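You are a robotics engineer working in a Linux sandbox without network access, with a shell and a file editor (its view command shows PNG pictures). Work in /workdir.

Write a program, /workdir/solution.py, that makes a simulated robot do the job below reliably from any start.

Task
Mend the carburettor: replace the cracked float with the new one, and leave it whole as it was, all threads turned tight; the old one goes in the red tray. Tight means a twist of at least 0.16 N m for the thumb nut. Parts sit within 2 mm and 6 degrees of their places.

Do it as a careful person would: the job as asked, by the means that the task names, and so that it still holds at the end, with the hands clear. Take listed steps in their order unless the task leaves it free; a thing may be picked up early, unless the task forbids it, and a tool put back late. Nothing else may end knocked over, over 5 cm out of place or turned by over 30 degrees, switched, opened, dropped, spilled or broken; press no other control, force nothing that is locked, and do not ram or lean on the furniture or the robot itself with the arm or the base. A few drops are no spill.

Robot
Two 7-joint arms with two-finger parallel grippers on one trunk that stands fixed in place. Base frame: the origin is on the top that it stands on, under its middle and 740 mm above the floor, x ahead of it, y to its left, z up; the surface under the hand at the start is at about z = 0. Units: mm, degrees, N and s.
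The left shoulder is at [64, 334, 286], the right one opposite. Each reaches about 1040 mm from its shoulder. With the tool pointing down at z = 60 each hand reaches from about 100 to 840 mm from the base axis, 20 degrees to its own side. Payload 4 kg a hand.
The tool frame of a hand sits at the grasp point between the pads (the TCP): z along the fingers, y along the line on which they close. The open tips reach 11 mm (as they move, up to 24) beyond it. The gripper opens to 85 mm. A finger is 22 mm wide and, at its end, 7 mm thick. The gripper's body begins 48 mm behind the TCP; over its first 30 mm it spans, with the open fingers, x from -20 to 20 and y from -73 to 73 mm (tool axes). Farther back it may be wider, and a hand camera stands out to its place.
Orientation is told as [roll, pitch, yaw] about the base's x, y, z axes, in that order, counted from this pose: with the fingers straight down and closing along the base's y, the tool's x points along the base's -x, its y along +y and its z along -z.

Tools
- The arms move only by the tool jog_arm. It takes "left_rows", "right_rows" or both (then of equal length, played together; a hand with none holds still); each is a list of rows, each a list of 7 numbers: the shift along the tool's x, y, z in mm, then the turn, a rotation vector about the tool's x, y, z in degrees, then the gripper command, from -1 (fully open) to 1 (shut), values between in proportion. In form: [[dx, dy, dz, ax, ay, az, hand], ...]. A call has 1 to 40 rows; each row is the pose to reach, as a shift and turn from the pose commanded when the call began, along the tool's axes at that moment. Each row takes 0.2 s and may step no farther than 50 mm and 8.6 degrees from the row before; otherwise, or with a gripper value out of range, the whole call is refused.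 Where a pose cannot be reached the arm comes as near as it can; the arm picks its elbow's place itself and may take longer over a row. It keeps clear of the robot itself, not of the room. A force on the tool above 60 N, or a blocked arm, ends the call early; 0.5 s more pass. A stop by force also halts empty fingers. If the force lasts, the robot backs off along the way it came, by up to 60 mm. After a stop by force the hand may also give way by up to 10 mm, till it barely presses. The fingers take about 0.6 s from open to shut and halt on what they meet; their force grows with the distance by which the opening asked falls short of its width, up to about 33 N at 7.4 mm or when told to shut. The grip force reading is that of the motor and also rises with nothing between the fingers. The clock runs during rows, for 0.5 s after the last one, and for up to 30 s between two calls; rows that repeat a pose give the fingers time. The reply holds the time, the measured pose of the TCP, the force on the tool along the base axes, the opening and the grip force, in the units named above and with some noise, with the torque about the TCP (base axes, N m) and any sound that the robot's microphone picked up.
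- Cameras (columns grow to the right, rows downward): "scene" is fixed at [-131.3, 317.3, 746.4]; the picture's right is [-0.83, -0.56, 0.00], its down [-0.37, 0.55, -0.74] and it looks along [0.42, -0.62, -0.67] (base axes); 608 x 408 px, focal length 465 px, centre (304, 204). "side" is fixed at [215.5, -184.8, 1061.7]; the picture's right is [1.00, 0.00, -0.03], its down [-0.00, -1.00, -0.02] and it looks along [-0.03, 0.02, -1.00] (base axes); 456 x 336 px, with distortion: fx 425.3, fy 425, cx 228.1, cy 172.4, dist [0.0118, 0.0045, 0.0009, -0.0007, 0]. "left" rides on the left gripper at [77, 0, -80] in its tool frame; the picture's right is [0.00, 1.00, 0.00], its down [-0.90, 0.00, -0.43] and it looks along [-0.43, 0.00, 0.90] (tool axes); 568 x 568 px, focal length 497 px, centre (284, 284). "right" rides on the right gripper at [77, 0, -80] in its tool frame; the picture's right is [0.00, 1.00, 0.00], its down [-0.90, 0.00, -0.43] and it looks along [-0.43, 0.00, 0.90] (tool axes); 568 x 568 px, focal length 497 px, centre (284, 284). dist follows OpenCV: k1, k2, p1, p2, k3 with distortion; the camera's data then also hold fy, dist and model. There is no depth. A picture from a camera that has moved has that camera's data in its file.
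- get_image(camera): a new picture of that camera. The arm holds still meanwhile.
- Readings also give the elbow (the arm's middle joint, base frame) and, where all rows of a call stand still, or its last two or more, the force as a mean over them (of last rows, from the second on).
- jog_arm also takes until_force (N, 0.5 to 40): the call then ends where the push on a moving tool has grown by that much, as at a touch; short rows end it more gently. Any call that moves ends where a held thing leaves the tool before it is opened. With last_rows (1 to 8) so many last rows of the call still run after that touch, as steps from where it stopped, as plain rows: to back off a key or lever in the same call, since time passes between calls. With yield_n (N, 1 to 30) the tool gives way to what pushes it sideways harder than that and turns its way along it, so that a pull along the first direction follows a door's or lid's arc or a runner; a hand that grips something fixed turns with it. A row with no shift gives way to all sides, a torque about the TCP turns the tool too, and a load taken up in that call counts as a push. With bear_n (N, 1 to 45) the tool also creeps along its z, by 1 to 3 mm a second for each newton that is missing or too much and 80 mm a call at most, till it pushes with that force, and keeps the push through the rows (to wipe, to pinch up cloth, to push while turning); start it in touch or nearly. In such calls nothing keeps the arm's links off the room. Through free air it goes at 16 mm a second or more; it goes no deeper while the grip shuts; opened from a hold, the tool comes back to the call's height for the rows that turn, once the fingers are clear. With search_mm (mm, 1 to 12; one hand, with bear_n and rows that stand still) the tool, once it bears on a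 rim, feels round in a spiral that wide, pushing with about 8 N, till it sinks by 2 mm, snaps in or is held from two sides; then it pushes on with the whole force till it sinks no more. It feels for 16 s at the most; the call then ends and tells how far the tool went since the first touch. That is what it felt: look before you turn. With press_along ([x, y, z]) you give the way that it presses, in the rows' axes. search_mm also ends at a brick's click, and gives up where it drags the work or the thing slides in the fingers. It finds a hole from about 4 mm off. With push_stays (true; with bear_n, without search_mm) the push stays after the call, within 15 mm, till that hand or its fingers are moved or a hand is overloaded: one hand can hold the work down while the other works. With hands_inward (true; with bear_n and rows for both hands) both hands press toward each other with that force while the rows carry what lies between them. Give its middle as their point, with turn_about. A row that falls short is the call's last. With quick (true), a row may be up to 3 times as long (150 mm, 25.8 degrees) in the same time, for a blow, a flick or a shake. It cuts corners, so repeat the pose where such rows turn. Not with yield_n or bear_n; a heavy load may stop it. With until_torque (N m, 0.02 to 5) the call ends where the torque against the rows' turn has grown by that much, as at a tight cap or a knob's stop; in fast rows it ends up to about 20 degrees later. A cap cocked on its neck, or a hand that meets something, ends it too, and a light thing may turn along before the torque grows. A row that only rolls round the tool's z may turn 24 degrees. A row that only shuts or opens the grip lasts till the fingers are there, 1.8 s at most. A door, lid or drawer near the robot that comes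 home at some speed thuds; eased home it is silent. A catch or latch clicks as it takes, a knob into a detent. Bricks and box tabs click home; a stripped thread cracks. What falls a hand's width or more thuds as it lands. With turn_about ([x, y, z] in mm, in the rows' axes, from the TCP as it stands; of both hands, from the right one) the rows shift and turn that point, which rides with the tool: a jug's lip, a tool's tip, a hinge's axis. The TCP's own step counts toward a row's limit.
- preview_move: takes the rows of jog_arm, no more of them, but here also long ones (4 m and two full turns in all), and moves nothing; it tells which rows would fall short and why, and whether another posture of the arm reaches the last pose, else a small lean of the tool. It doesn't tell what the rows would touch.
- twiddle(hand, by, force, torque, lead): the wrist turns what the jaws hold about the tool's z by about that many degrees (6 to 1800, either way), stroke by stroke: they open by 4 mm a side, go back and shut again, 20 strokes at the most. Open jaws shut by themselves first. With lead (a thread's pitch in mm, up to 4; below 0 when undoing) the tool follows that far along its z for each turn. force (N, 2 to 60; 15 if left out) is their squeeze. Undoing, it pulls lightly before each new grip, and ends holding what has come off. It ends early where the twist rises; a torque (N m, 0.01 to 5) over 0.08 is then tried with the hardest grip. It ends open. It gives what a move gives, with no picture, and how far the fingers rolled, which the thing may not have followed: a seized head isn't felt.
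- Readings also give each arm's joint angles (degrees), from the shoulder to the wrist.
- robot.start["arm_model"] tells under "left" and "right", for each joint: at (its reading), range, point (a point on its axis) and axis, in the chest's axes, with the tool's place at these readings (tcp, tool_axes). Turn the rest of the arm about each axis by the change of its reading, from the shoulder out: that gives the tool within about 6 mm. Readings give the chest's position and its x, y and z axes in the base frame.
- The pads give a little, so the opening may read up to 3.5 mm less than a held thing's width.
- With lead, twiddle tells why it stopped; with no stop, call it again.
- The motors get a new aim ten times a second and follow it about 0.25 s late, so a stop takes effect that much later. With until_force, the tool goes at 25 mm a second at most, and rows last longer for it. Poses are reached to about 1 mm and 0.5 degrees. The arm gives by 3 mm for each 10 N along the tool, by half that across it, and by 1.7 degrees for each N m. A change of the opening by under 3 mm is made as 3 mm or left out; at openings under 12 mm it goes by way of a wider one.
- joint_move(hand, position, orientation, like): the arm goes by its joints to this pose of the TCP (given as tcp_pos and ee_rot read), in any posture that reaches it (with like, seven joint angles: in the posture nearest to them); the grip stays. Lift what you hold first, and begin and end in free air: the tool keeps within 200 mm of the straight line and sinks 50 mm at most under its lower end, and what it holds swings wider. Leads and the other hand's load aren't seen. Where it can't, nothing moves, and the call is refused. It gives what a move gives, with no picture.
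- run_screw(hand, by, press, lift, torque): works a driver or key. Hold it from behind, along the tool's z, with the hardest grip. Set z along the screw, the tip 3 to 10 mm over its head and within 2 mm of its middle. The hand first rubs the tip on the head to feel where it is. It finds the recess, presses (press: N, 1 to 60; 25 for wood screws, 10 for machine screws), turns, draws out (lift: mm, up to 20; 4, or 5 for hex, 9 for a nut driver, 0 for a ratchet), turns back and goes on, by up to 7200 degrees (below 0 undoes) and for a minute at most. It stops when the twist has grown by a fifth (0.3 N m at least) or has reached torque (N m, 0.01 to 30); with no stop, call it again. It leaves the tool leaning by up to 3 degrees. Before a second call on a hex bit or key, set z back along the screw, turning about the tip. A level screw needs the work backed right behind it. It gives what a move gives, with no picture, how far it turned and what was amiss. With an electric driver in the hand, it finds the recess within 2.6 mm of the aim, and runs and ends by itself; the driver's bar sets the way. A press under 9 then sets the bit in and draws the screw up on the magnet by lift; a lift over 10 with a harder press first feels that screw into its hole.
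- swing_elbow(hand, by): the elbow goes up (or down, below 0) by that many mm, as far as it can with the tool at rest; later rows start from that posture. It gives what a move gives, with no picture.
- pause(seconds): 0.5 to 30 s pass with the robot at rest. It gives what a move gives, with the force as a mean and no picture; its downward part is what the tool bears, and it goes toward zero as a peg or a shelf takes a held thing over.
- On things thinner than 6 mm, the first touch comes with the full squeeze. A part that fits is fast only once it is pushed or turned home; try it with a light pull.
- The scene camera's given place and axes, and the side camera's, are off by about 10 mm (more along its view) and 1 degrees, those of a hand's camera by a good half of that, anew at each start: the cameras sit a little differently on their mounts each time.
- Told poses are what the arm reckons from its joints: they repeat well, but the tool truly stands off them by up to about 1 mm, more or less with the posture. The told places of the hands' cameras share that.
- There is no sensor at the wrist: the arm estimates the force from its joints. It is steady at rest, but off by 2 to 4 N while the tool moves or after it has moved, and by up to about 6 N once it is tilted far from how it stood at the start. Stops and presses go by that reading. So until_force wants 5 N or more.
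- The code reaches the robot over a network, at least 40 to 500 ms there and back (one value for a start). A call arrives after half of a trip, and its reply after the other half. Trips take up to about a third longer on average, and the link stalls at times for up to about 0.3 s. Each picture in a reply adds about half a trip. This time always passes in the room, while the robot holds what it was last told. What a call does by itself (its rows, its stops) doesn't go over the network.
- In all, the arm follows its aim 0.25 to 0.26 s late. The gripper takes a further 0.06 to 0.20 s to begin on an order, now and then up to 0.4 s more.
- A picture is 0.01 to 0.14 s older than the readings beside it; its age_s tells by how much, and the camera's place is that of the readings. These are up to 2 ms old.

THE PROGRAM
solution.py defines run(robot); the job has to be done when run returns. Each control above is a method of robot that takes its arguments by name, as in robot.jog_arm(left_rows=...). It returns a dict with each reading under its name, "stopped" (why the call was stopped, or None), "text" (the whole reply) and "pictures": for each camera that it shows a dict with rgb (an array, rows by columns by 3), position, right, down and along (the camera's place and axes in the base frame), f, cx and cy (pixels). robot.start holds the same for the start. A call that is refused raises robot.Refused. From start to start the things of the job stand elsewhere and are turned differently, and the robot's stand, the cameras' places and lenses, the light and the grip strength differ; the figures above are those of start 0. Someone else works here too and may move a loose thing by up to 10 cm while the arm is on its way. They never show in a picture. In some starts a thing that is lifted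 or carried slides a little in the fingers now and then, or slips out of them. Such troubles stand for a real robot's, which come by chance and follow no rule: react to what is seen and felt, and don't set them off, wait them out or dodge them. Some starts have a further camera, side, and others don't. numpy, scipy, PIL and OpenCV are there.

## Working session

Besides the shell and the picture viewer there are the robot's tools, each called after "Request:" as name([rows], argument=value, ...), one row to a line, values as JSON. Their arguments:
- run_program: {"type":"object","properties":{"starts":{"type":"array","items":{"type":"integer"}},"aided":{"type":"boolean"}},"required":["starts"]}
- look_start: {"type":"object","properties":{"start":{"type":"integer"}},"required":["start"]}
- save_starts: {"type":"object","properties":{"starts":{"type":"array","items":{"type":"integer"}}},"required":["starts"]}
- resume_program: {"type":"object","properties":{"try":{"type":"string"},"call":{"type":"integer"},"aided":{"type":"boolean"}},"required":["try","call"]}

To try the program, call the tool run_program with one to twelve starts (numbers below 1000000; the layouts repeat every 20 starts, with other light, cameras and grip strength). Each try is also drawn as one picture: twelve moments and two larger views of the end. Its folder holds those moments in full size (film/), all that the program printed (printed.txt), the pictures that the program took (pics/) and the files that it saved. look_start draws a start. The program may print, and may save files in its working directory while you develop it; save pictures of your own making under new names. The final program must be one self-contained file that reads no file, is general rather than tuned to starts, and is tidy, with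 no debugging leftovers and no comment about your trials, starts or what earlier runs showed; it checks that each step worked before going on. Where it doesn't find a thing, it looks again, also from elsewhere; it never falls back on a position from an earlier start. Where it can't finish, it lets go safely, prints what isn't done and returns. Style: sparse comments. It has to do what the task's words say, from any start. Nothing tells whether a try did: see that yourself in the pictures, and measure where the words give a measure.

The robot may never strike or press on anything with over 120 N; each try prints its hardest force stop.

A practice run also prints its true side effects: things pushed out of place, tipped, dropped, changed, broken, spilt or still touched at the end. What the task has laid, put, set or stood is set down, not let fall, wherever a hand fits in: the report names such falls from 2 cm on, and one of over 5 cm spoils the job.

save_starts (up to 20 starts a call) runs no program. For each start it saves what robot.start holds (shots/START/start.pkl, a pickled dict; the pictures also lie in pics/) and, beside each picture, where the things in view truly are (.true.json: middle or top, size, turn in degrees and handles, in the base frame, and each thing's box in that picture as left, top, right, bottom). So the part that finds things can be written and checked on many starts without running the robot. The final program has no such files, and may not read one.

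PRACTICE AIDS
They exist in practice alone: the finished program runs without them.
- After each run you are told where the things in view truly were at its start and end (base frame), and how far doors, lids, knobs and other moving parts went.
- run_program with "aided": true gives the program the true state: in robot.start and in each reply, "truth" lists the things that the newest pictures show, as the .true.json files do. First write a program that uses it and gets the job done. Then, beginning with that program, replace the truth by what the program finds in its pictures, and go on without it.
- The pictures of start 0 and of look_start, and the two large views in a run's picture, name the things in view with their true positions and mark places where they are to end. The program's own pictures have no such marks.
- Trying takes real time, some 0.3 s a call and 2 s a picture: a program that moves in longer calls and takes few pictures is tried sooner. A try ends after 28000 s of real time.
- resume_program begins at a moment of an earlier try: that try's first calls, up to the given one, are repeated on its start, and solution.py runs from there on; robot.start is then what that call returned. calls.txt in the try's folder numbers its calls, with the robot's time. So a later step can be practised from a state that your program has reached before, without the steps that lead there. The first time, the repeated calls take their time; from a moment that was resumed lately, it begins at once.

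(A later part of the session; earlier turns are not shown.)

```bash
cd /workdir && cat dev/p2_room.py dev/p3_motion.py dev/dbg.py dev/e9.py
```

```text
# ---------------------------------------------------------------- free space

def hand_balls(opening):
    """The hand and wrist as balls in the tool frame: x, y, z, radius."""
    half = opening / 2
    fingers = [(x, side * y, z, r) for side in (-1, 1) for x in (-5, 5) for y, z, r in (
        (half + 4, 16, 7), (half + 4, 2, 7), (half + 8, -14, 10), (half + 16, -34, 12), (half / 2 + 38, -62, 15))]
    body = [(0, 0, -75, 28), (0, 0, -115, 45), (90, 0, -88, 26), (55, 0, -100, 18), (-50, 0, -108, 26), (50, 0, -155, 50)]
    return np.array(fingers + body + [(0, 0, -z, 52) for z in range(160, 341, 60)], float)


class Room:
    """What stands on the table: upright cylinders (place, radius, height) and the leaning leaflet."""

    def __init__(self, shoulders):
        self.posts = {"mast": (np.zeros(3), 65.0, 400.0)}
        self.posts.update({f"shoulder {i}": (s, 55.0, 330.0) for i, s in enumerate(shoulders)})
        self.leaflet = None

    def gap(self, points, without=()):
        gaps = [np.maximum(np.linalg.norm(points[..., :2] - place[:2], axis=-1) - radius, points[..., 2] - height)
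                for name, (place, radius, height) in self.posts.items() if name not in without]
        if self.leaflet is not None:
            foot, facing = self.leaflet
            width, depth, height = LEAFLET
            across, behind, z = (points - foot) @ toward(facing + 90), (foot - points) @ toward(facing), points[..., 2]
            face = (z * depth - behind * height) / np.hypot(depth, height)
            gaps.append(np.max([abs(across) - width / 2, -behind, behind - depth, z - height, face], axis=0))
        return np.min(gaps, axis=0)

    def clearance(self, arm, pose, opening, without=()):
        balls = hand_balls(opening)
        return float(np.min(self.gap(pose.p + balls[:, :3] @ arm.axes_of(pose).T, without) - balls[:, 3]))


# ---------------------------------------------------------------- the arm

class Pose(NamedTuple):
    """TCP, the direction in which the camera stands out, and the fingers' lean away from the shoulder."""
    p: np.ndarray
    heading: float
    lean: float = 0.0

    def level(self, z):
        return self._replace(p=at(self.p, z))

    def shifted(self, by):
        return self._replace(p=self.p + by)


class Arm:
    WRIST, NEAREST, FARTHEST = 310.0, 275.0, 716.0
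    FLIP = np.diag([-1.0, 1.0, -1.0])

    def __init__(self, robot, side):
        self.robot, self.side, self.state = robot, side, robot.start
        joints = robot.start["arm_model"][side]["point"]
        self.shoulder = at(joints[0], joints[1][2]) + robot.start["chest position"]
        self.jaws, self.loaded = -1.0, False
        self.sync()

    def read(self, name):
        return np.array(self.state[f"{self.side}_{name}"], float)

    @property
    def p(self):
        return self.read("tcp_pos")

    @property
    def axes(self):
        return Rotation.from_euler("xyz", self.read("ee_rot"), degrees=True).as_matrix() @ self.FLIP

    @property
    def width(self):
        return float(self.read("width"))

    def sync(self):
        """Take the measured pose for the commanded one."""
        self.aim = (self.p, self.axes)
        out = self.outward(self.p)
        lean = float(np.degrees(np.arcsin(self.axes[:, 2] @ toward(out))))
        heading = bearing(spin(np.cross(UP, toward(out)) * lean) @ self.axes[:, 0])
        wrist = self.read("joint angles")[6] * (1 if self.side == "right" else -1)
        self.pose = Pose(self.p, out + wrist + wrap(heading - out - wrist), lean)

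    def outward(self, p):
        return bearing(p - self.shoulder)

    def axes_of(self, pose):
        tilt = spin(np.cross(toward(self.outward(pose.p)), UP) * pose.lean)
        return tilt @ spin(UP * (pose.heading - 180)) @ self.FLIP

    def lean_for(self, p):
        """The least lean at which the wrist is neither too near the shoulder nor too far from it."""
        for lean in sorted(range(-45, 46), key=abs):
            out = apart(p, self.shoulder) - self.WRIST * np.sin(np.radians(lean))
            up = p[2] + self.WRIST * np.cos(np.radians(lean)) - self.shoulder[2]
            if out >= self.NEAREST - max(0.0, up - 50) / 3 and np.hypot(out, up) <= self.FARTHEST:
                return float(lean)
        return None

    def pose_at(self, p, twist):
        lean = self.lean_for(p)
        if lean is None:
            raise Trouble("a place is out of reach")
        return Pose(np.array(p, float), self.outward(p) + twist, lean)

    def twist(self, pose=None):
        pose = pose or self.pose
        return pose.heading - self.outward(pose.p)

    def call(self, name, **arguments):
        self.state = getattr(self.robot, name)(**arguments)
        return self.state

    def play(self, rows, **options):
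        rows = [[float(v) for v in (*row, self.jaws)] for row in rows]
        reply = self.call("jog_arm", **{self.side + "_rows": rows}, **options)
        p, axes = self.aim
        self.aim = (p + axes @ rows[-1][:3], axes @ spin(rows[-1][3:6]))
        return reply

    def follow(self, poses, **options):
        """Run through the poses, one a row; False if the arm was stopped or fell short."""
        while poses:
            p, axes = self.aim
            count = min(40, next((i for i, q in enumerate(poses) if abs(q.heading - self.pose.heading) > 160), 40))
            part, poses = poses[:count], poses[count:]
            reply = self.play([[*axes.T @ (q.p - p), *turn_of(axes.T @ self.axes_of(q))] for q in part], **options)
            self.pose = part[-1]
            if reply["stopped"] or "out of reach" in reply["text"]:
                self.sync()
                return False
        return True

    @staticmethod
    def steps(a, b, step):
        turn = np.hypot(b.heading - a.heading, 1.5 * (b.lean - a.lean))
        count = int(max(1, np.ceil(np.linalg.norm(b.p - a.p) / step), np.ceil(turn / 7)))
        return [Pose(*(u + (v - u) * k / count for u, v in zip(a, b))) for k in range(1, count + 1)]

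    def move(self, *poses, step=35, **options):
        legs = zip((self.pose, *poses), poses)
        return self.follow([q for a, b in legs for q in self.steps(a, b, step)], **options)

    def settle(self, within=0.25):
        """Take up the servo's standing error."""
        for _ in range(4):
            skew = np.linalg.norm(turn_of(self.axes.T @ self.axes_of(self.pose)))
            if np.linalg.norm(self.p - self.pose.p) <= within and skew < 0.35:
                return
            self.aim = (self.p, self.axes)
            self.follow([self.pose])

    def open_to(self, width):
        self.jaws = float(np.clip(1 - 2 * width / 85, -1, 1))
        self.play([[0] * 6])


import pickle as _pickle, time as _time
class Spy:
    def __init__(s, robot):
        s._r = robot; s.start = robot.start; s.Refused = robot.Refused; s.log = []; s.last = robot.start; s.tag = ''; s.truth = robot.start.get('truth')
    def __getattr__(s, name):
        def f(**kw):
            o = getattr(s._r, name)(**kw)
            if name not in ('get_image', 'preview_move'): s.last = o
            if o.get('truth') is not None: s.truth = o['truth']
            e = {k: v for k, v in o.items() if k != 'pictures'}
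            s.log.append(dict(n=len(s.log) + 1, call=name, kw=kw, tag=s.tag, out=e))
            x = extra(o)
            if name not in ('get_image',) and x and 'as much as was asked' not in x: print('   !', len(s.log), name, s.last['t'], x[:400])
            return o
        return f
    def save(s):
        _pickle.dump(dict(start={k: v for k, v in s.start.items() if k != 'pictures'}, log=s.log), open('log.pkl', 'wb'))
def extra(o):
    known = ('left_', 'right_', 'chest', 't:', 'right joints allow', 'left joints allow')
    return ' | '.join(l for l in o['text'].split('\n') if l and not l.startswith(known))
def truth(spy, name):
    return [t for t in spy.truth or [] if t['name'] == name and 'centre' in t]
def show(arm, tag=''):
    print(tag, 't', arm.state['t'], arm.p, 'err', np.round(arm.p - arm.pose.p, 1), 'tw', round(arm.twist()), 'lean', round(arm.pose.lean), 'w', arm.width, 'J', [round(j) for j in arm.read('joint angles')], 'E', np.round(arm.read('elbow')))


_lines = []; _print = print
def print(*a):
    l = ' '.join(str(x) for x in a); _lines.append(l)
    if any(k in l for k in ('!', 'MOVED', 'LOST', 'DROPPED')): _print(l[:300])
def run(robot):
    spy = Spy(robot)
    try: job(spy)
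    finally:
        spy.save(); open('notes.txt', 'w').write('\n'.join(_lines))

def job(spy):
    T = {}
    for t in spy.truth:
        t.setdefault('centre', t.get('top')); T.setdefault(t['name'], t)
    P = lambda n: at(T[n]['centre'], 0)
    carb, flo, tray = P('float chamber cover'), P('new float'), P('red tray'); cyaw = T['float chamber cover']['yaw']
    arms = [Arm(spy, s) for s in ('left', 'right')]
    room = Room([a.shoulder for a in arms])
    facing = T['leaflet']['yaw'] - 90
    room.leaflet = (P('leaflet') + toward(facing) * 96.5, facing)
    room.posts.update(carb=(carb, 60, 136), tray=(tray, 85, 28), flo=(flo, 22, 18))
    arm = arms[0] if room.leaflet[0][1] < -100 and abs(wrap(facing - 90)) < 50 else arms[1]
    idle = arms[1] if arm is arms[0] else arms[0]
    print('arm', arm.side)
    show(idle, 'idle')
    rest = at(idle.shoulder + toward(np.sign(idle.shoulder[1]) * 5) * 270, 430)
    idle.move(idle.pose.level(max(idle.p[2], 350)), Pose(rest, idle.outward(rest) + np.clip(idle.twist(), -140, 140)), step=45)
    show(idle, 'idle')
    def pic(tag, cam=None):
        spy.tag = tag; spy.get_image(camera=cam or arm.side); spy.tag = ''
    arm.move(arm.pose.level(max(arm.p[2], 330)))
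    for z, tws in ((310, (-100, 0, 100)), (205, (100, 0, -100))):
        for tw in tws:
            arm.move(arm.pose_at(at(carb, z), tw), step=45); show(arm, 'cal'); pic('cal')
    pic('scene', 'scene')
    for sgn in (1, -1):
        n = carb + sgn * 38 * toward(cyaw)
        for tw in (-100 * sgn, 100 * sgn):
            arm.move(arm.pose_at(at(n, 170), tw)); show(arm, 'near')
            for k in range(3):
                arm.aim = (arm.aim[0] + (arm.p - arm.pose.p) * (1 if sgn > 0 else .5), arm.aim[1]); arm.follow([arm.pose] * 2); print('    settle', np.round(arm.p - arm.pose.p, 1), np.round(turn_of(arm.axes.T @ arm.axes_of(arm.pose)), 1))
            pic('near')
    def best(p, z, opening, without):
        lean = max(arm.lean_for(at(p, z)), arm.lean_for(at(p, z + 60)), key=abs)
        c = [Pose(at(p, z + abs(lean) * .2), arm.outward(p) + tw, lean) for tw in ([0] if lean else range(-120, 121, 15))]
        return max(c, key=lambda q: min(room.clearance(arm, q, opening, without), 30) - abs(arm.twist(q)) * .02)
    def high(q, z=190):
        return Pose(at(q.p, z), q.heading, max(q.lean, arm.lean_for(at(q.p, z)), key=abs))
    def where():
        t = truth(spy, 'new float')
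        return t and (t[0]['centre'], t[0]['tilt'], t[0]['yaw'])
    for rep in range(3):
        for k in range(3):
            g = best(flo, 26, 60, ['flo'])
            arm.jaws = 1 - 2 * 60 / 85
            arm.move(high(arm.pose), high(g), high(g, 120)); pic('float_hi'); show(arm, f'hi clr {room.clearance(arm, g, 60, ["flo"]):.0f} {where()}')
            if not where():
                pic('scene', 'scene')
            if not where() or where()[1] > 20: print('LOST', where()); return
            if apart(where()[0], flo) > 2:
                print('MOVED', flo, where()); flo = at(where()[0], 0); continue
            arm.move(high(g, 60)); pic('float_lo')
            if not where() or apart(where()[0], flo) > 2:
                print('MOVED LOW', flo, where()); continue
            arm.move(g, step=10, until_force=10); arm.settle(); pic('float_at'); show(arm, f'at {where()}')
            if where() and apart(where()[0], flo) <= 2: break
            print('MOVED AT', flo, where())
        arm.open_to(0); pic('float_held'); show(arm, f'grip {where()}')
        mid = at(carb, 190)
        legs = [high(g, 60), high(g), Pose(mid, arm.outward(mid) + arm.twist(g), g.lean), high(g), Pose(mid, arm.outward(mid) + arm.twist(g), g.lean), high(g), high(g, 45)]
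        for q in legs:
            ok = arm.move(q); pic('float_carry')
            w = where()
            print('   carry', arm.state['t'], ok, 'w', arm.width, 'rel', w and np.round(arm.axes.T @ (w[0] - arm.p), 1), w)
            if arm.width < 30: break
        if arm.width < 30:
            print('DROPPED'); arm.call('pause', seconds=3); arm.open_to(85); arm.move(high(arm.pose, 250)); pic('dropped'); print(where()); pic('scene', 'scene'); print(where())
            if not where(): return
            flo = at(where()[0], 0)
            if where()[0][2] > 12: return
            continue
        arm.move(g.shifted(-UP * 2), step=2, until_force=6); show(arm, 'put')
        arm.open_to(60); arm.move(high(g, 70)); pic('float_put'); print('   put', where())
        flo = at(where()[0], 0)
    lean = arm.lean_for(at(tray, 36))
    g = Pose(at(tray, 36), arm.outward(tray), lean)
    arm.move(high(arm.pose), high(g)); pic('tray'); show(arm, f'tray clr {room.clearance(arm, g, 56, ["tray"]):.0f} {[t["centre"] for t in truth(spy, "red tray")]}')
    arm.move(g.level(65)); pic('tray'); show(arm, f'tray {[t["centre"] for t in truth(spy, "red tray")]}')
    arm.move(high(g))
```

```bash
cd /workdir && cat dev/t_cal.py dev/t_coarse.py dev/t_leaf.py dev/t_hand.py dev/data.py dev/layouts.py; ls dev runs
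```

```text
import sys; sys.path[:0]=['.','dev']
from data import *
exec(open('dev/p0_head.py').read()+open('dev/p1_vision.py').read())
def nuts_of(S):
    for s in S:
        n=tr(s,'thumb nut')
        if len(n)==2: return np.array([at(x['centre'],134) for x in n])
def calib(run,verbose=False,tags=('cal','near')):
    S=[s for s in shots(run) if s['tag'] in tags]; N=nuts_of(S)
    V=[View(loadpic(s['file'])) for s in S]; mount=np.zeros(6); P=N.copy()
    for it in range(2):
        obs=[]
        for v in V:
            v.remount(mount)
            for k in range(2):
                top=v.search(NUT,P[k],np.eye(3),lattice(16 if it==0 else 2,0.6)); f=v.refine(NUT,top,np.eye(3),FREE)
                if f.support>.5: obs.append((v,k,v.project(f.top),f))
        def res(x):
            out=[]
            for v,k,u,f in obs:
                v.remount(x[:6]); p=at(x[6+2*k:8+2*k],134); out.append((v.project(p)-u)*np.linalg.norm(p-v.eye)/v.f)
            return np.r_[np.ravel(out)/.2,x[:3]/5,x[3:6]/.6]
        r=optimize.least_squares(res,np.r_[mount,P[:,:2].ravel()],loss='soft_l1'); mount=r.x[:6]; P=np.array([at(r.x[6:8],134),at(r.x[8:10],134)])
    e=res(r.x)[:-6].reshape(-1,2)*.2
    if verbose:
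        print(run[-8:],'n',len(obs),'/',2*len(V),'mount',np.round(mount,2),'rms',np.round(e.std(),2),'max',np.round(abs(e).max(),2),'nut-true',np.round((P-N)[:,:2].ravel(),1),'d',round(apart(*P),2),'sup',np.round(np.percentile([o[3].support for o in obs],[0,50]),2),'dz',np.round(np.median([o[3].top[2]-134 for o in obs]),1))
    return mount,P
if __name__=='__main__':
    import time; t=time.time(); M={}
    for run in sorted(glob.glob('runs/01[23]_start*')): M[run]=calib(run,True)
    pickle.dump(M,open('/tmp/mounts.pkl','wb')); print(time.time()-t)
import sys,time; sys.path[:0]=['.','dev']
from t_cal import *
from layouts import layout,start
from m import montage
PAL=np.array([[0,0,0],[110,150,170],[255,255,255],[0,160,0],[0,200,255],[0,0,255],[20,60,120]],np.uint8)
def links(S,side):
    sh=np.array([60,330 if side=='left' else -330,286.]); p=np.array(S[side+'_tcp_pos']); e=np.array(S[side+'_elbow'])
    P=[at(sh,30),sh,e,p+UP*310,p+UP*60]
    return np.vstack([np.linspace(a,b,14) for a,b in zip(P,P[1:])])
if __name__=='__main__':
  np.set_printoptions(precision=0,suppress=True,linewidth=200); ims=[]
  cases=[(s,f'shots/{s}/pics/000_scene.png',start(s)) for s in range(20)]+[(int(r.split('start')[1])%20,r+'/pics/000_scene.png',pickle.load(open(r+'/log.pkl','rb'))['start']) for r in sorted(glob.glob('runs/013*'))]
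  for s,f,S in cases:
    t0=time.time(); T=layout(s); v=View(loadpic(f))
    for side in('left','right'): v.blank(links(S,side),55)
    ims.append(PAL[v.labels]); P=lambda n:at(T[n]['centre'],0)
    area=lambda step:[q for q in [np.array([480.,0,0])+lattice(760,step)]][0]
    def A(step): a=area(step); return a[(a[:,0]>20)&(a[:,0]<1000)]
    c=match([v],CARB_PATTERN,A(9),np.arange(0,180,22.5),2); c0=sharpen([v],CARB_PATTERN,c[0],9,15)
    off=c0.place-P('float chamber cover')
    l=match([v],LEAFLET_PATTERN,A(30),np.arange(0,360,12),1); l0=sharpen([v],LEAFLET_PATTERN,l[0],36,12)
    fac=T['leaflet']['yaw']-90; foot=P('leaflet')+toward(fac)*96.5
    t=match([v],TRAY_PATTERN,A(16),np.arange(0,180,30),1); t0_=sharpen([v],TRAY_PATTERN,t[0],16,20)
    fl=match([v],part_pattern(NEW_FLOAT),A(5),count=2)
    print(s,'carb',off[:2],f"{wrap(c0.yaw-T['float chamber cover']['yaw'],180):.0f} {c0.score:.2f}/{c[1].score:.2f}",'leaf',((l0.place-foot-off)@spin(UP*fac))[:2],f'{wrap(l0.yaw-fac):.0f} {l0.score:.2f}','tray',(t0_.place-P('red tray')-off)[:2],f"{wrap(t0_.yaw-T['red tray']['yaw'],180):.0f} {t0_.score:.2f}",'float',(fl[0].place-P('new float')-off)[:2],f'{fl[0].score:.2f}/{fl[1].score:.2f}',f'{time.time()-t0:.1f}s')
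  montage(ims[:12],'/tmp/m1.png',4,(456,306))
from t_coarse import *
M=pickle.load(open('/tmp/mounts.pkl','rb'))
def leaflet(views,carb):
    places=carb+lattice(440,22); places=places[np.linalg.norm(places-carb,axis=1)>80]
    best=None
    for yaw in np.arange(0,360,9):
        d=carb-places; ahead=d@toward(yaw); p=places[(ahead>60)&(abs(d@toward(yaw+90))<330)]
        m=match(views,LEAFLET_PATTERN,p,(yaw,))[0]
        if best is None or m.score>best.score: best=m
    return sharpen(views,LEAFLET_PATTERN,best,30,9)
np.set_printoptions(precision=0,suppress=True,linewidth=200)
cases=[(s,f'shots/{s}',start(s)) for s in range(20)]+[(int(r.split('start')[1])%20,r,pickle.load(open(r+'/log.pkl','rb'))['start']) for r in sorted(glob.glob('runs/01[23]*'))]
for s,r,S in cases:
    t0=time.time(); T=layout(s); P=lambda n:at(T[n]['centre'],0); V=[View(loadpic(f'{r}/pics/000_{c}.png')) for c in('scene','left','right')]
    c=match(V[:1],CARB_PATTERN,P('float chamber cover')+lattice(80,8),np.arange(0,180,22.5))[0]
    for side in('left','right'): V[0].blank(links(S,side),50)
    fac=T['leaflet']['yaw']-90; foot=P('leaflet')+toward(fac)*96.5
    rep=lambda l:f"{((l.place-foot)@spin(UP*fac))[:2]} {wrap(l.yaw-fac):.0f} {l.score:.2f}"
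    out=rep(leaflet(V,c.place))
    if r in M:
        Sh=shots(r); H=[View(loadpic(x['file']),M[r][0]) for x in Sh[:6]]; x=[x for x in Sh if x['tag']=='scene'][0]; v=View(loadpic(x['file']))
        for side in('left','right'): v.blank(links(x['state'],side),50)
        v.eye=v.eye+P('float chamber cover')-c.place; V[0].eye=v.eye
        out+=' | '+rep(leaflet(H[:3]+[v,V[0]],P('float chamber cover')))+' hand only '+rep(leaflet(H[:3],P('float chamber cover')))
        tt=np.array([View(loadpic(x['file'])).table for x in Sh if x['cam']!='scene'][:22]); out+=' tint range '+str(np.round(np.ptp(tt,0)*100))
    print(r[-8:],out,f'{time.time()-t0:.1f}')
from t_cal import *
np.set_printoptions(precision=1,suppress=True,linewidth=220)
R0=np.diag([-1.,1,-1])
def tool(s): st=s['state']; c=s['cam']; return np.array(st[c+'_tcp_pos']),Rotation.from_euler('xyz',st[c+'_ee_rot'],degrees=True).as_matrix()@R0
for run in sorted(glob.glob('runs/01[23]_start*')):
    m,P=calib(run,tags=('cal',)); S=shots(run); e=[]
    for s in S:
        if s['tag']=='near':
            v=View(loadpic(s['file']),m); p,_=tool(s); q=min(P,key=lambda q:apart(q,p)); f=v.refine(NUT,v.search(NUT,q,np.eye(3),lattice(3,.5)),np.eye(3),FLAT); g=v.refine(NUT,f.top,np.eye(3),FREE); e.append([*(f.top-q)[:2],g.top[2]-134])
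    e=np.array(e); out=[]
    for s in S:
        if s['tag'] in('float_held','float_carry'):
            v=View(loadpic(s['file']),m); p,T=tool(s)
            if s['tag']=='float_held':
                f=v.refine(NEW_FLOAT,v.search(NEW_FLOAT,at(p-T[:,2]*0+T[:,2]*8,18),np.eye(3),lattice(4,.5)),np.eye(3),FLAT); off=T.T@(f.top-p); turn=T.T
            ax=T@turn; top=v.search(NEW_FLOAT,p+T@off,ax,lattice(12,.6,T[:,0],T[:,2]))
            g=v.refine(NEW_FLOAT,top,ax,[*FREE,[0,0,0,*T[:,1]]]); out.append([*(T.T@(g.top-p)-off),turn_of(g.axes@ax.T)@T[:,1],g.support*10])
    o=np.array(out); print(run[-7:],'near xy rms',round(np.sqrt((e[:,:2]**2).mean()),2),'dz',e[:,2],'| hand y',round(off[1],1),'med',np.median(o,0),'min',o.min(0),'max',o.max(0))
import pickle, glob, json, cv2, numpy as np, os
def loadpic(png):
    d=json.load(open(png.replace('.png','.json'))); d['rgb']=cv2.imread(png)[...,::-1].copy(); return d
def shots(run):
    """[(file, tag, camera, state, truth)] of a run"""
    D=pickle.load(open(f'{run}/log.pkl','rb')); files=sorted((f for f in glob.glob(f'{run}/pics/*.png') if not os.path.basename(f).startswith('000')),key=lambda f:int(os.path.basename(f).split('_')[0]))
    out=[]; st=D['start']; i=0
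    for e in D['log']:
        if e['call']=='get_image':
            if i<len(files): out.append(dict(file=files[i],tag=e['tag'],cam=e['kw']['camera'],state=st,truth=e['out'].get('truth')))
            i+=1
        elif e['call']!='preview_move': st=e['out']
    return out
def tr(s,name): return [t for t in s['truth'] or [] if t['name']==name and 'centre' in t]
import json,glob,pickle,numpy as np
def layout(s):
    T={}
    for f in glob.glob(f'/workdir/shots/{s}/pics/*.true.json'):
        for t in json.load(open(f))['things']:
            t.setdefault('centre',t.get('top')); T.setdefault(t['name'],t)
    return T
def start(s): return pickle.load(open(f'/workdir/shots/{s}/start.pkl','rb'))
if __name__=='__main__':
  for s in range(20):
    T=layout(s); S=start(s)
    d=lambda n:[int(np.hypot(T[n]['centre'][0]-60,T[n]['centre'][1]-y)) for y in (330,-330)]
    c=lambda n:[int(v) for v in T[n]['centre'][:2]]
    print(s,'carb',c('float chamber cover'),T['float chamber cover']['yaw'],d('float chamber cover'),'fl',c('new float'),d('new float'),'tray',c('red tray'),T['red tray']['yaw'],d('red tray'),'leaf',c('leaflet'),T['leaflet']['yaw'],'L',np.round(S['left_tcp_pos']).astype(int).tolist(),'R',np.round(S['right_tcp_pos']).astype(int).tolist(), list(S['pictures']))
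dev:
base.py
base2.py
cam.py
data.py
dbg.py
e1.py
e2.py
e3.py
e4.py
e5.py
e6.py
e7.py
e8.py
e9.py
layouts.py
p0_head.py
p1_vision.py
p2_room.py
p3_motion.py
t_cal.py
t_coarse.py
t_col.py
t_dim.py
t_hand.py
t_leaf.py

runs:
002_start0
003_start0
004_start0
005_start0
006_start0
007_start0
008_start0
009_start0
010_start0
011_start0
012_start14
012_start3
012_start4
012_start6
013_start21
013_start22
013_start25
013_start27
013_start28
013_start29
013_start30
013_start31
013_start33
013_start35
013_start38
013_start39
```

```bash
cd /workdir && python dev/layouts.py; cat dev/e8.py; cat dev/e7.py | head -120; cat dev/m.py 2>/dev/null || cat m.py
```

```text
0 carb [320, -150] -90.0 [545, 316] fl [249, 70] [321, 442] tray [216, -403] -123.0 [749, 172] leaf [526, -123] -92.0 L [456, -52, 368] R [426, -600, 306] ['scene', 'right', 'left', 'side']
1 carb [320, -150] -90.0 [545, 316] fl [221, 7] [360, 373] tray [402, -443] -82.0 [845, 360] leaf [650, -196] -74.0 L [460, -1, 393] R [427, -646, 322] ['scene', 'right', 'left', 'side']
2 carb [320, -100] -90.0 [502, 347] fl [321, 87] [356, 491] tray [298, -289] -124.0 [663, 241] leaf [590, -203] -84.0 L [538, 83, 307] R [438, -448, 355] ['scene', 'right', 'left', 'side']
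3 carb [270, -100] -90.0 [478, 311] fl [126, 51] [286, 386] tray [214, -349] -113.0 [696, 155] leaf [511, -204] -90.0 L [459, 23, 405] R [430, -457, 348] ['scene', 'right', 'left', 'side']
4 carb [550, 20] 0.0 [579, 602] fl [469, -89] [585, 474] tray [725, -98] 6.0 [790, 704] leaf [495, 299] -9.0 L [439, 138, 342] R [423, -178, 328] ['scene', 'right', 'left', 'side']
5 carb [320, -200] -90.0 [590, 290] fl [406, -89] [543, 421] tray [230, -383] -107.0 [732, 178] leaf [584, -317] -96.0 L [540, -66, 303] R [424, -599, 338] ['scene', 'right', 'left', 'side']
6 carb [262, -21] -45.0 [404, 369] fl [172, 201] [170, 542] tray [311, -193] -72.0 [580, 285] leaf [505, 194] -26.0 L [436, 147, 340] R [428, -169, 370] ['scene', 'right', 'left', 'side']
7 carb [270, -50] -90.0 [434, 350] fl [138, 60] [281, 397] tray [211, -281] -112.0 [629, 158] leaf [530, -60] -84.0 L [457, 51, 403] R [311, -211, 407] ['scene', 'right', 'left', 'side']
8 carb [320, -150] -90.0 [545, 316] fl [236, 63] [319, 430] tray [294, -399] -115.0 [765, 243] leaf [623, -108] -110.0 L [541, -44, 280] R [412, -427, 394] ['scene', 'right', 'left', 'side']
9 carb [450, 20] 0.0 [498, 524] fl [466, -89] [583, 472] tray [753, 56] -37.0 [745, 793] leaf [386, 252] 15.0 L [349, 141, 405] R [351, -137, 376] ['scene', 'right', 'left', 'side']
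10 carb [320, -150] -90.0 [545, 316] fl [188, -110] [458, 254] tray [291, -430] -114.0 [794, 251] leaf [610, -99] -77.0 L [457, -46, 409] R [435, -549, 319] ['scene', 'right', 'left', 'side']
11 carb [550, -20] -180.0 [602, 579] fl [715, 145] [680, 809] tray [300, -113] 161.0 [503, 323] leaf [647, -285] -175.0 L [357, 120, 378] R [423, -179, 308] ['scene', 'right', 'left', 'side']
12 carb [320, -100] -90.0 [502, 347] fl [236, -34] [404, 344] tray [326, -327] -97.0 [708, 266] leaf [574, -198] -74.0 L [459, -30, 390] R [328, -322, 400] ['scene', 'right', 'left', 'side']
13 carb [450, 20] 0.0 [498, 524] fl [601, 18] [624, 643] tray [738, -78] 16.0 [791, 723] leaf [395, 334] -4.0 L [436, 148, 328] R [432, -157, 356] ['scene', 'right', 'left', 'side']
14 carb [500, 30] 180.0 [532, 568] fl [774, -14] [792, 780] tray [347, -54] -157.0 [479, 398] leaf [462, -303] 173.0 L [351, 134, 394] R [421, -186, 377] ['scene', 'right', 'left', 'side']
15 carb [270, -150] -90.0 [523, 276] fl [327, 95] [355, 501] tray [364, -368] -79.0 [761, 306] leaf [567, -157] -93.0 L [543, -16, 279] R [358, -514, 356] ['scene', 'right', 'left', 'side']
16 carb [270, -50] -90.0 [434, 350] fl [251, 92] [305, 463] tray [252, -328] -63.0 [685, 192] leaf [579, -113] -75.0 L [538, 81, 335] R [357, -289, 370] ['scene', 'right', 'left', 'side']
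17 carb [270, -100] -90.0 [478, 311] fl [253, 32] [355, 410] tray [246, -250] -99.0 [609, 202] leaf [582, -55] -87.0 L [460, -13, 373] R [355, -293, 364] ['scene', 'right', 'left', 'side']
18 carb [370, -150] -90.0 [571, 358] fl [416, 7] [480, 490] tray [346, -368] -101.0 [754, 288] leaf [674, -108] -71.0 L [542, -39, 304] R [429, -414, 397] ['scene', 'right', 'left', 'side']
19 carb [550, 20] 0.0 [579, 602] fl [378, -20] [472, 444] tray [702, -48] -2.0 [745, 701] leaf [452, 224] -14.0 L [356, 123, 401] R [358, -115, 371] ['scene', 'right', 'left', 'side']
def ny(sh,A):
    A.pic(); return [(t['centre'],t['yaw']) for t in things(sh['last'],'thumb nut')][0]
def meanT(A,n=1):
    A.call('pause',seconds=1.0); return A.get('wrist_torque')[2]
def run(robot):
    sh={'last':robot.start}
    if 'right_tcp_pos' not in robot.start: sh['last']={**robot.start,**robot.pause(seconds=0.5)}
    A=Arm(robot,'right',sh); A.o=sh['last']; A.g=1-2*31/85
    A.move([319.9,-111.9,146.8],down(-120))
    print(ny(sh,A))
    for tq in (0.1,0.16,0.2,0.25,0.35,0.6):
        A.call('twiddle',hand='right',by=120,force=20,lead=1.0,torque=tq); A.show('tw %g'%tq); A.sync()
        print(ny(sh,A))
    for z in (146.8,145.3,148.5):
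        A.grip(31); A.move([319.9,-111.9,z],down(-120))
        A.grip(0); a=meanT(A); A.roll(40,astep=4); b=A.get('wrist_torque')[2]; b2=meanT(A); A.show(); A.grip(31); c=meanT(A)
        print('z',z,'T',a,b,b2,c,ny(sh,A))
        A.move([319.9,-111.9,z],down(-120))
        A.grip(0); a=meanT(A); A.roll(40,astep=20); b=A.get('wrist_torque')[2]; b2=meanT(A); A.show(); A.grip(31); c=meanT(A)
        print('z',z,'fast T',a,b,b2,c,ny(sh,A))
def run(robot):
    sh={'last':robot.start}
    A=Arm(robot,'right',sh); A.o=sh['last']; A.g=1
    A.grip(31); A.move([319.8,-111.9,152.1],down(-60))
    for i in range(8):
        A.grip(0); A.roll(200,dz=200/360); A.show('turn %d'%i)
        A.grip(31); A.show('   open'); A.roll(-200)
    A.pic(); ptruth(sh['last'])
    print('MARK')
    n=0
    for i in range(3):
        A.grip(0); A.show('shut')
        for k in range(20):
            o=A.roll(10,dz=10/360); A.show('turn %d %d'%(i,k))
            if abs(A.get('wrist_torque')[2]-0.15)>0.45: n+=1
            if n>=6: break
        A.pic(); ptruth(sh['last'])
        A.grip(31); A.show('   open')
        if n>=6: break
        A.roll(-200)
import cv2, numpy as np, sys
def montage(files,out,cols,size=None,labels=None):
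    ims=[cv2.imread(f) if isinstance(f,str) else f for f in files]
    if size is None: size=(ims[0].shape[1],ims[0].shape[0])
    ims=[cv2.resize(i,size,interpolation=cv2.INTER_CUBIC if i.shape[1]<size[0] else cv2.INTER_AREA) for i in ims]
    if labels:
        for i,l in zip(ims,labels): cv2.putText(i,str(l),(4,16),0,0.5,(0,255,255),1)
    while len(ims)%cols: ims.append(np.zeros_like(ims[0]))
    cv2.imwrite(out,np.vstack([np.hstack(ims[r*cols:(r+1)*cols]) for r in range(len(ims)//cols)]))
if __name__=='__main__':
    montage(sys.argv[4:],sys.argv[1],int(sys.argv[2]),None if sys.argv[3]=='0' else tuple(map(int,sys.argv[3].split('x'))),[f.split('/')[-1] for f in sys.argv[4:]])
```

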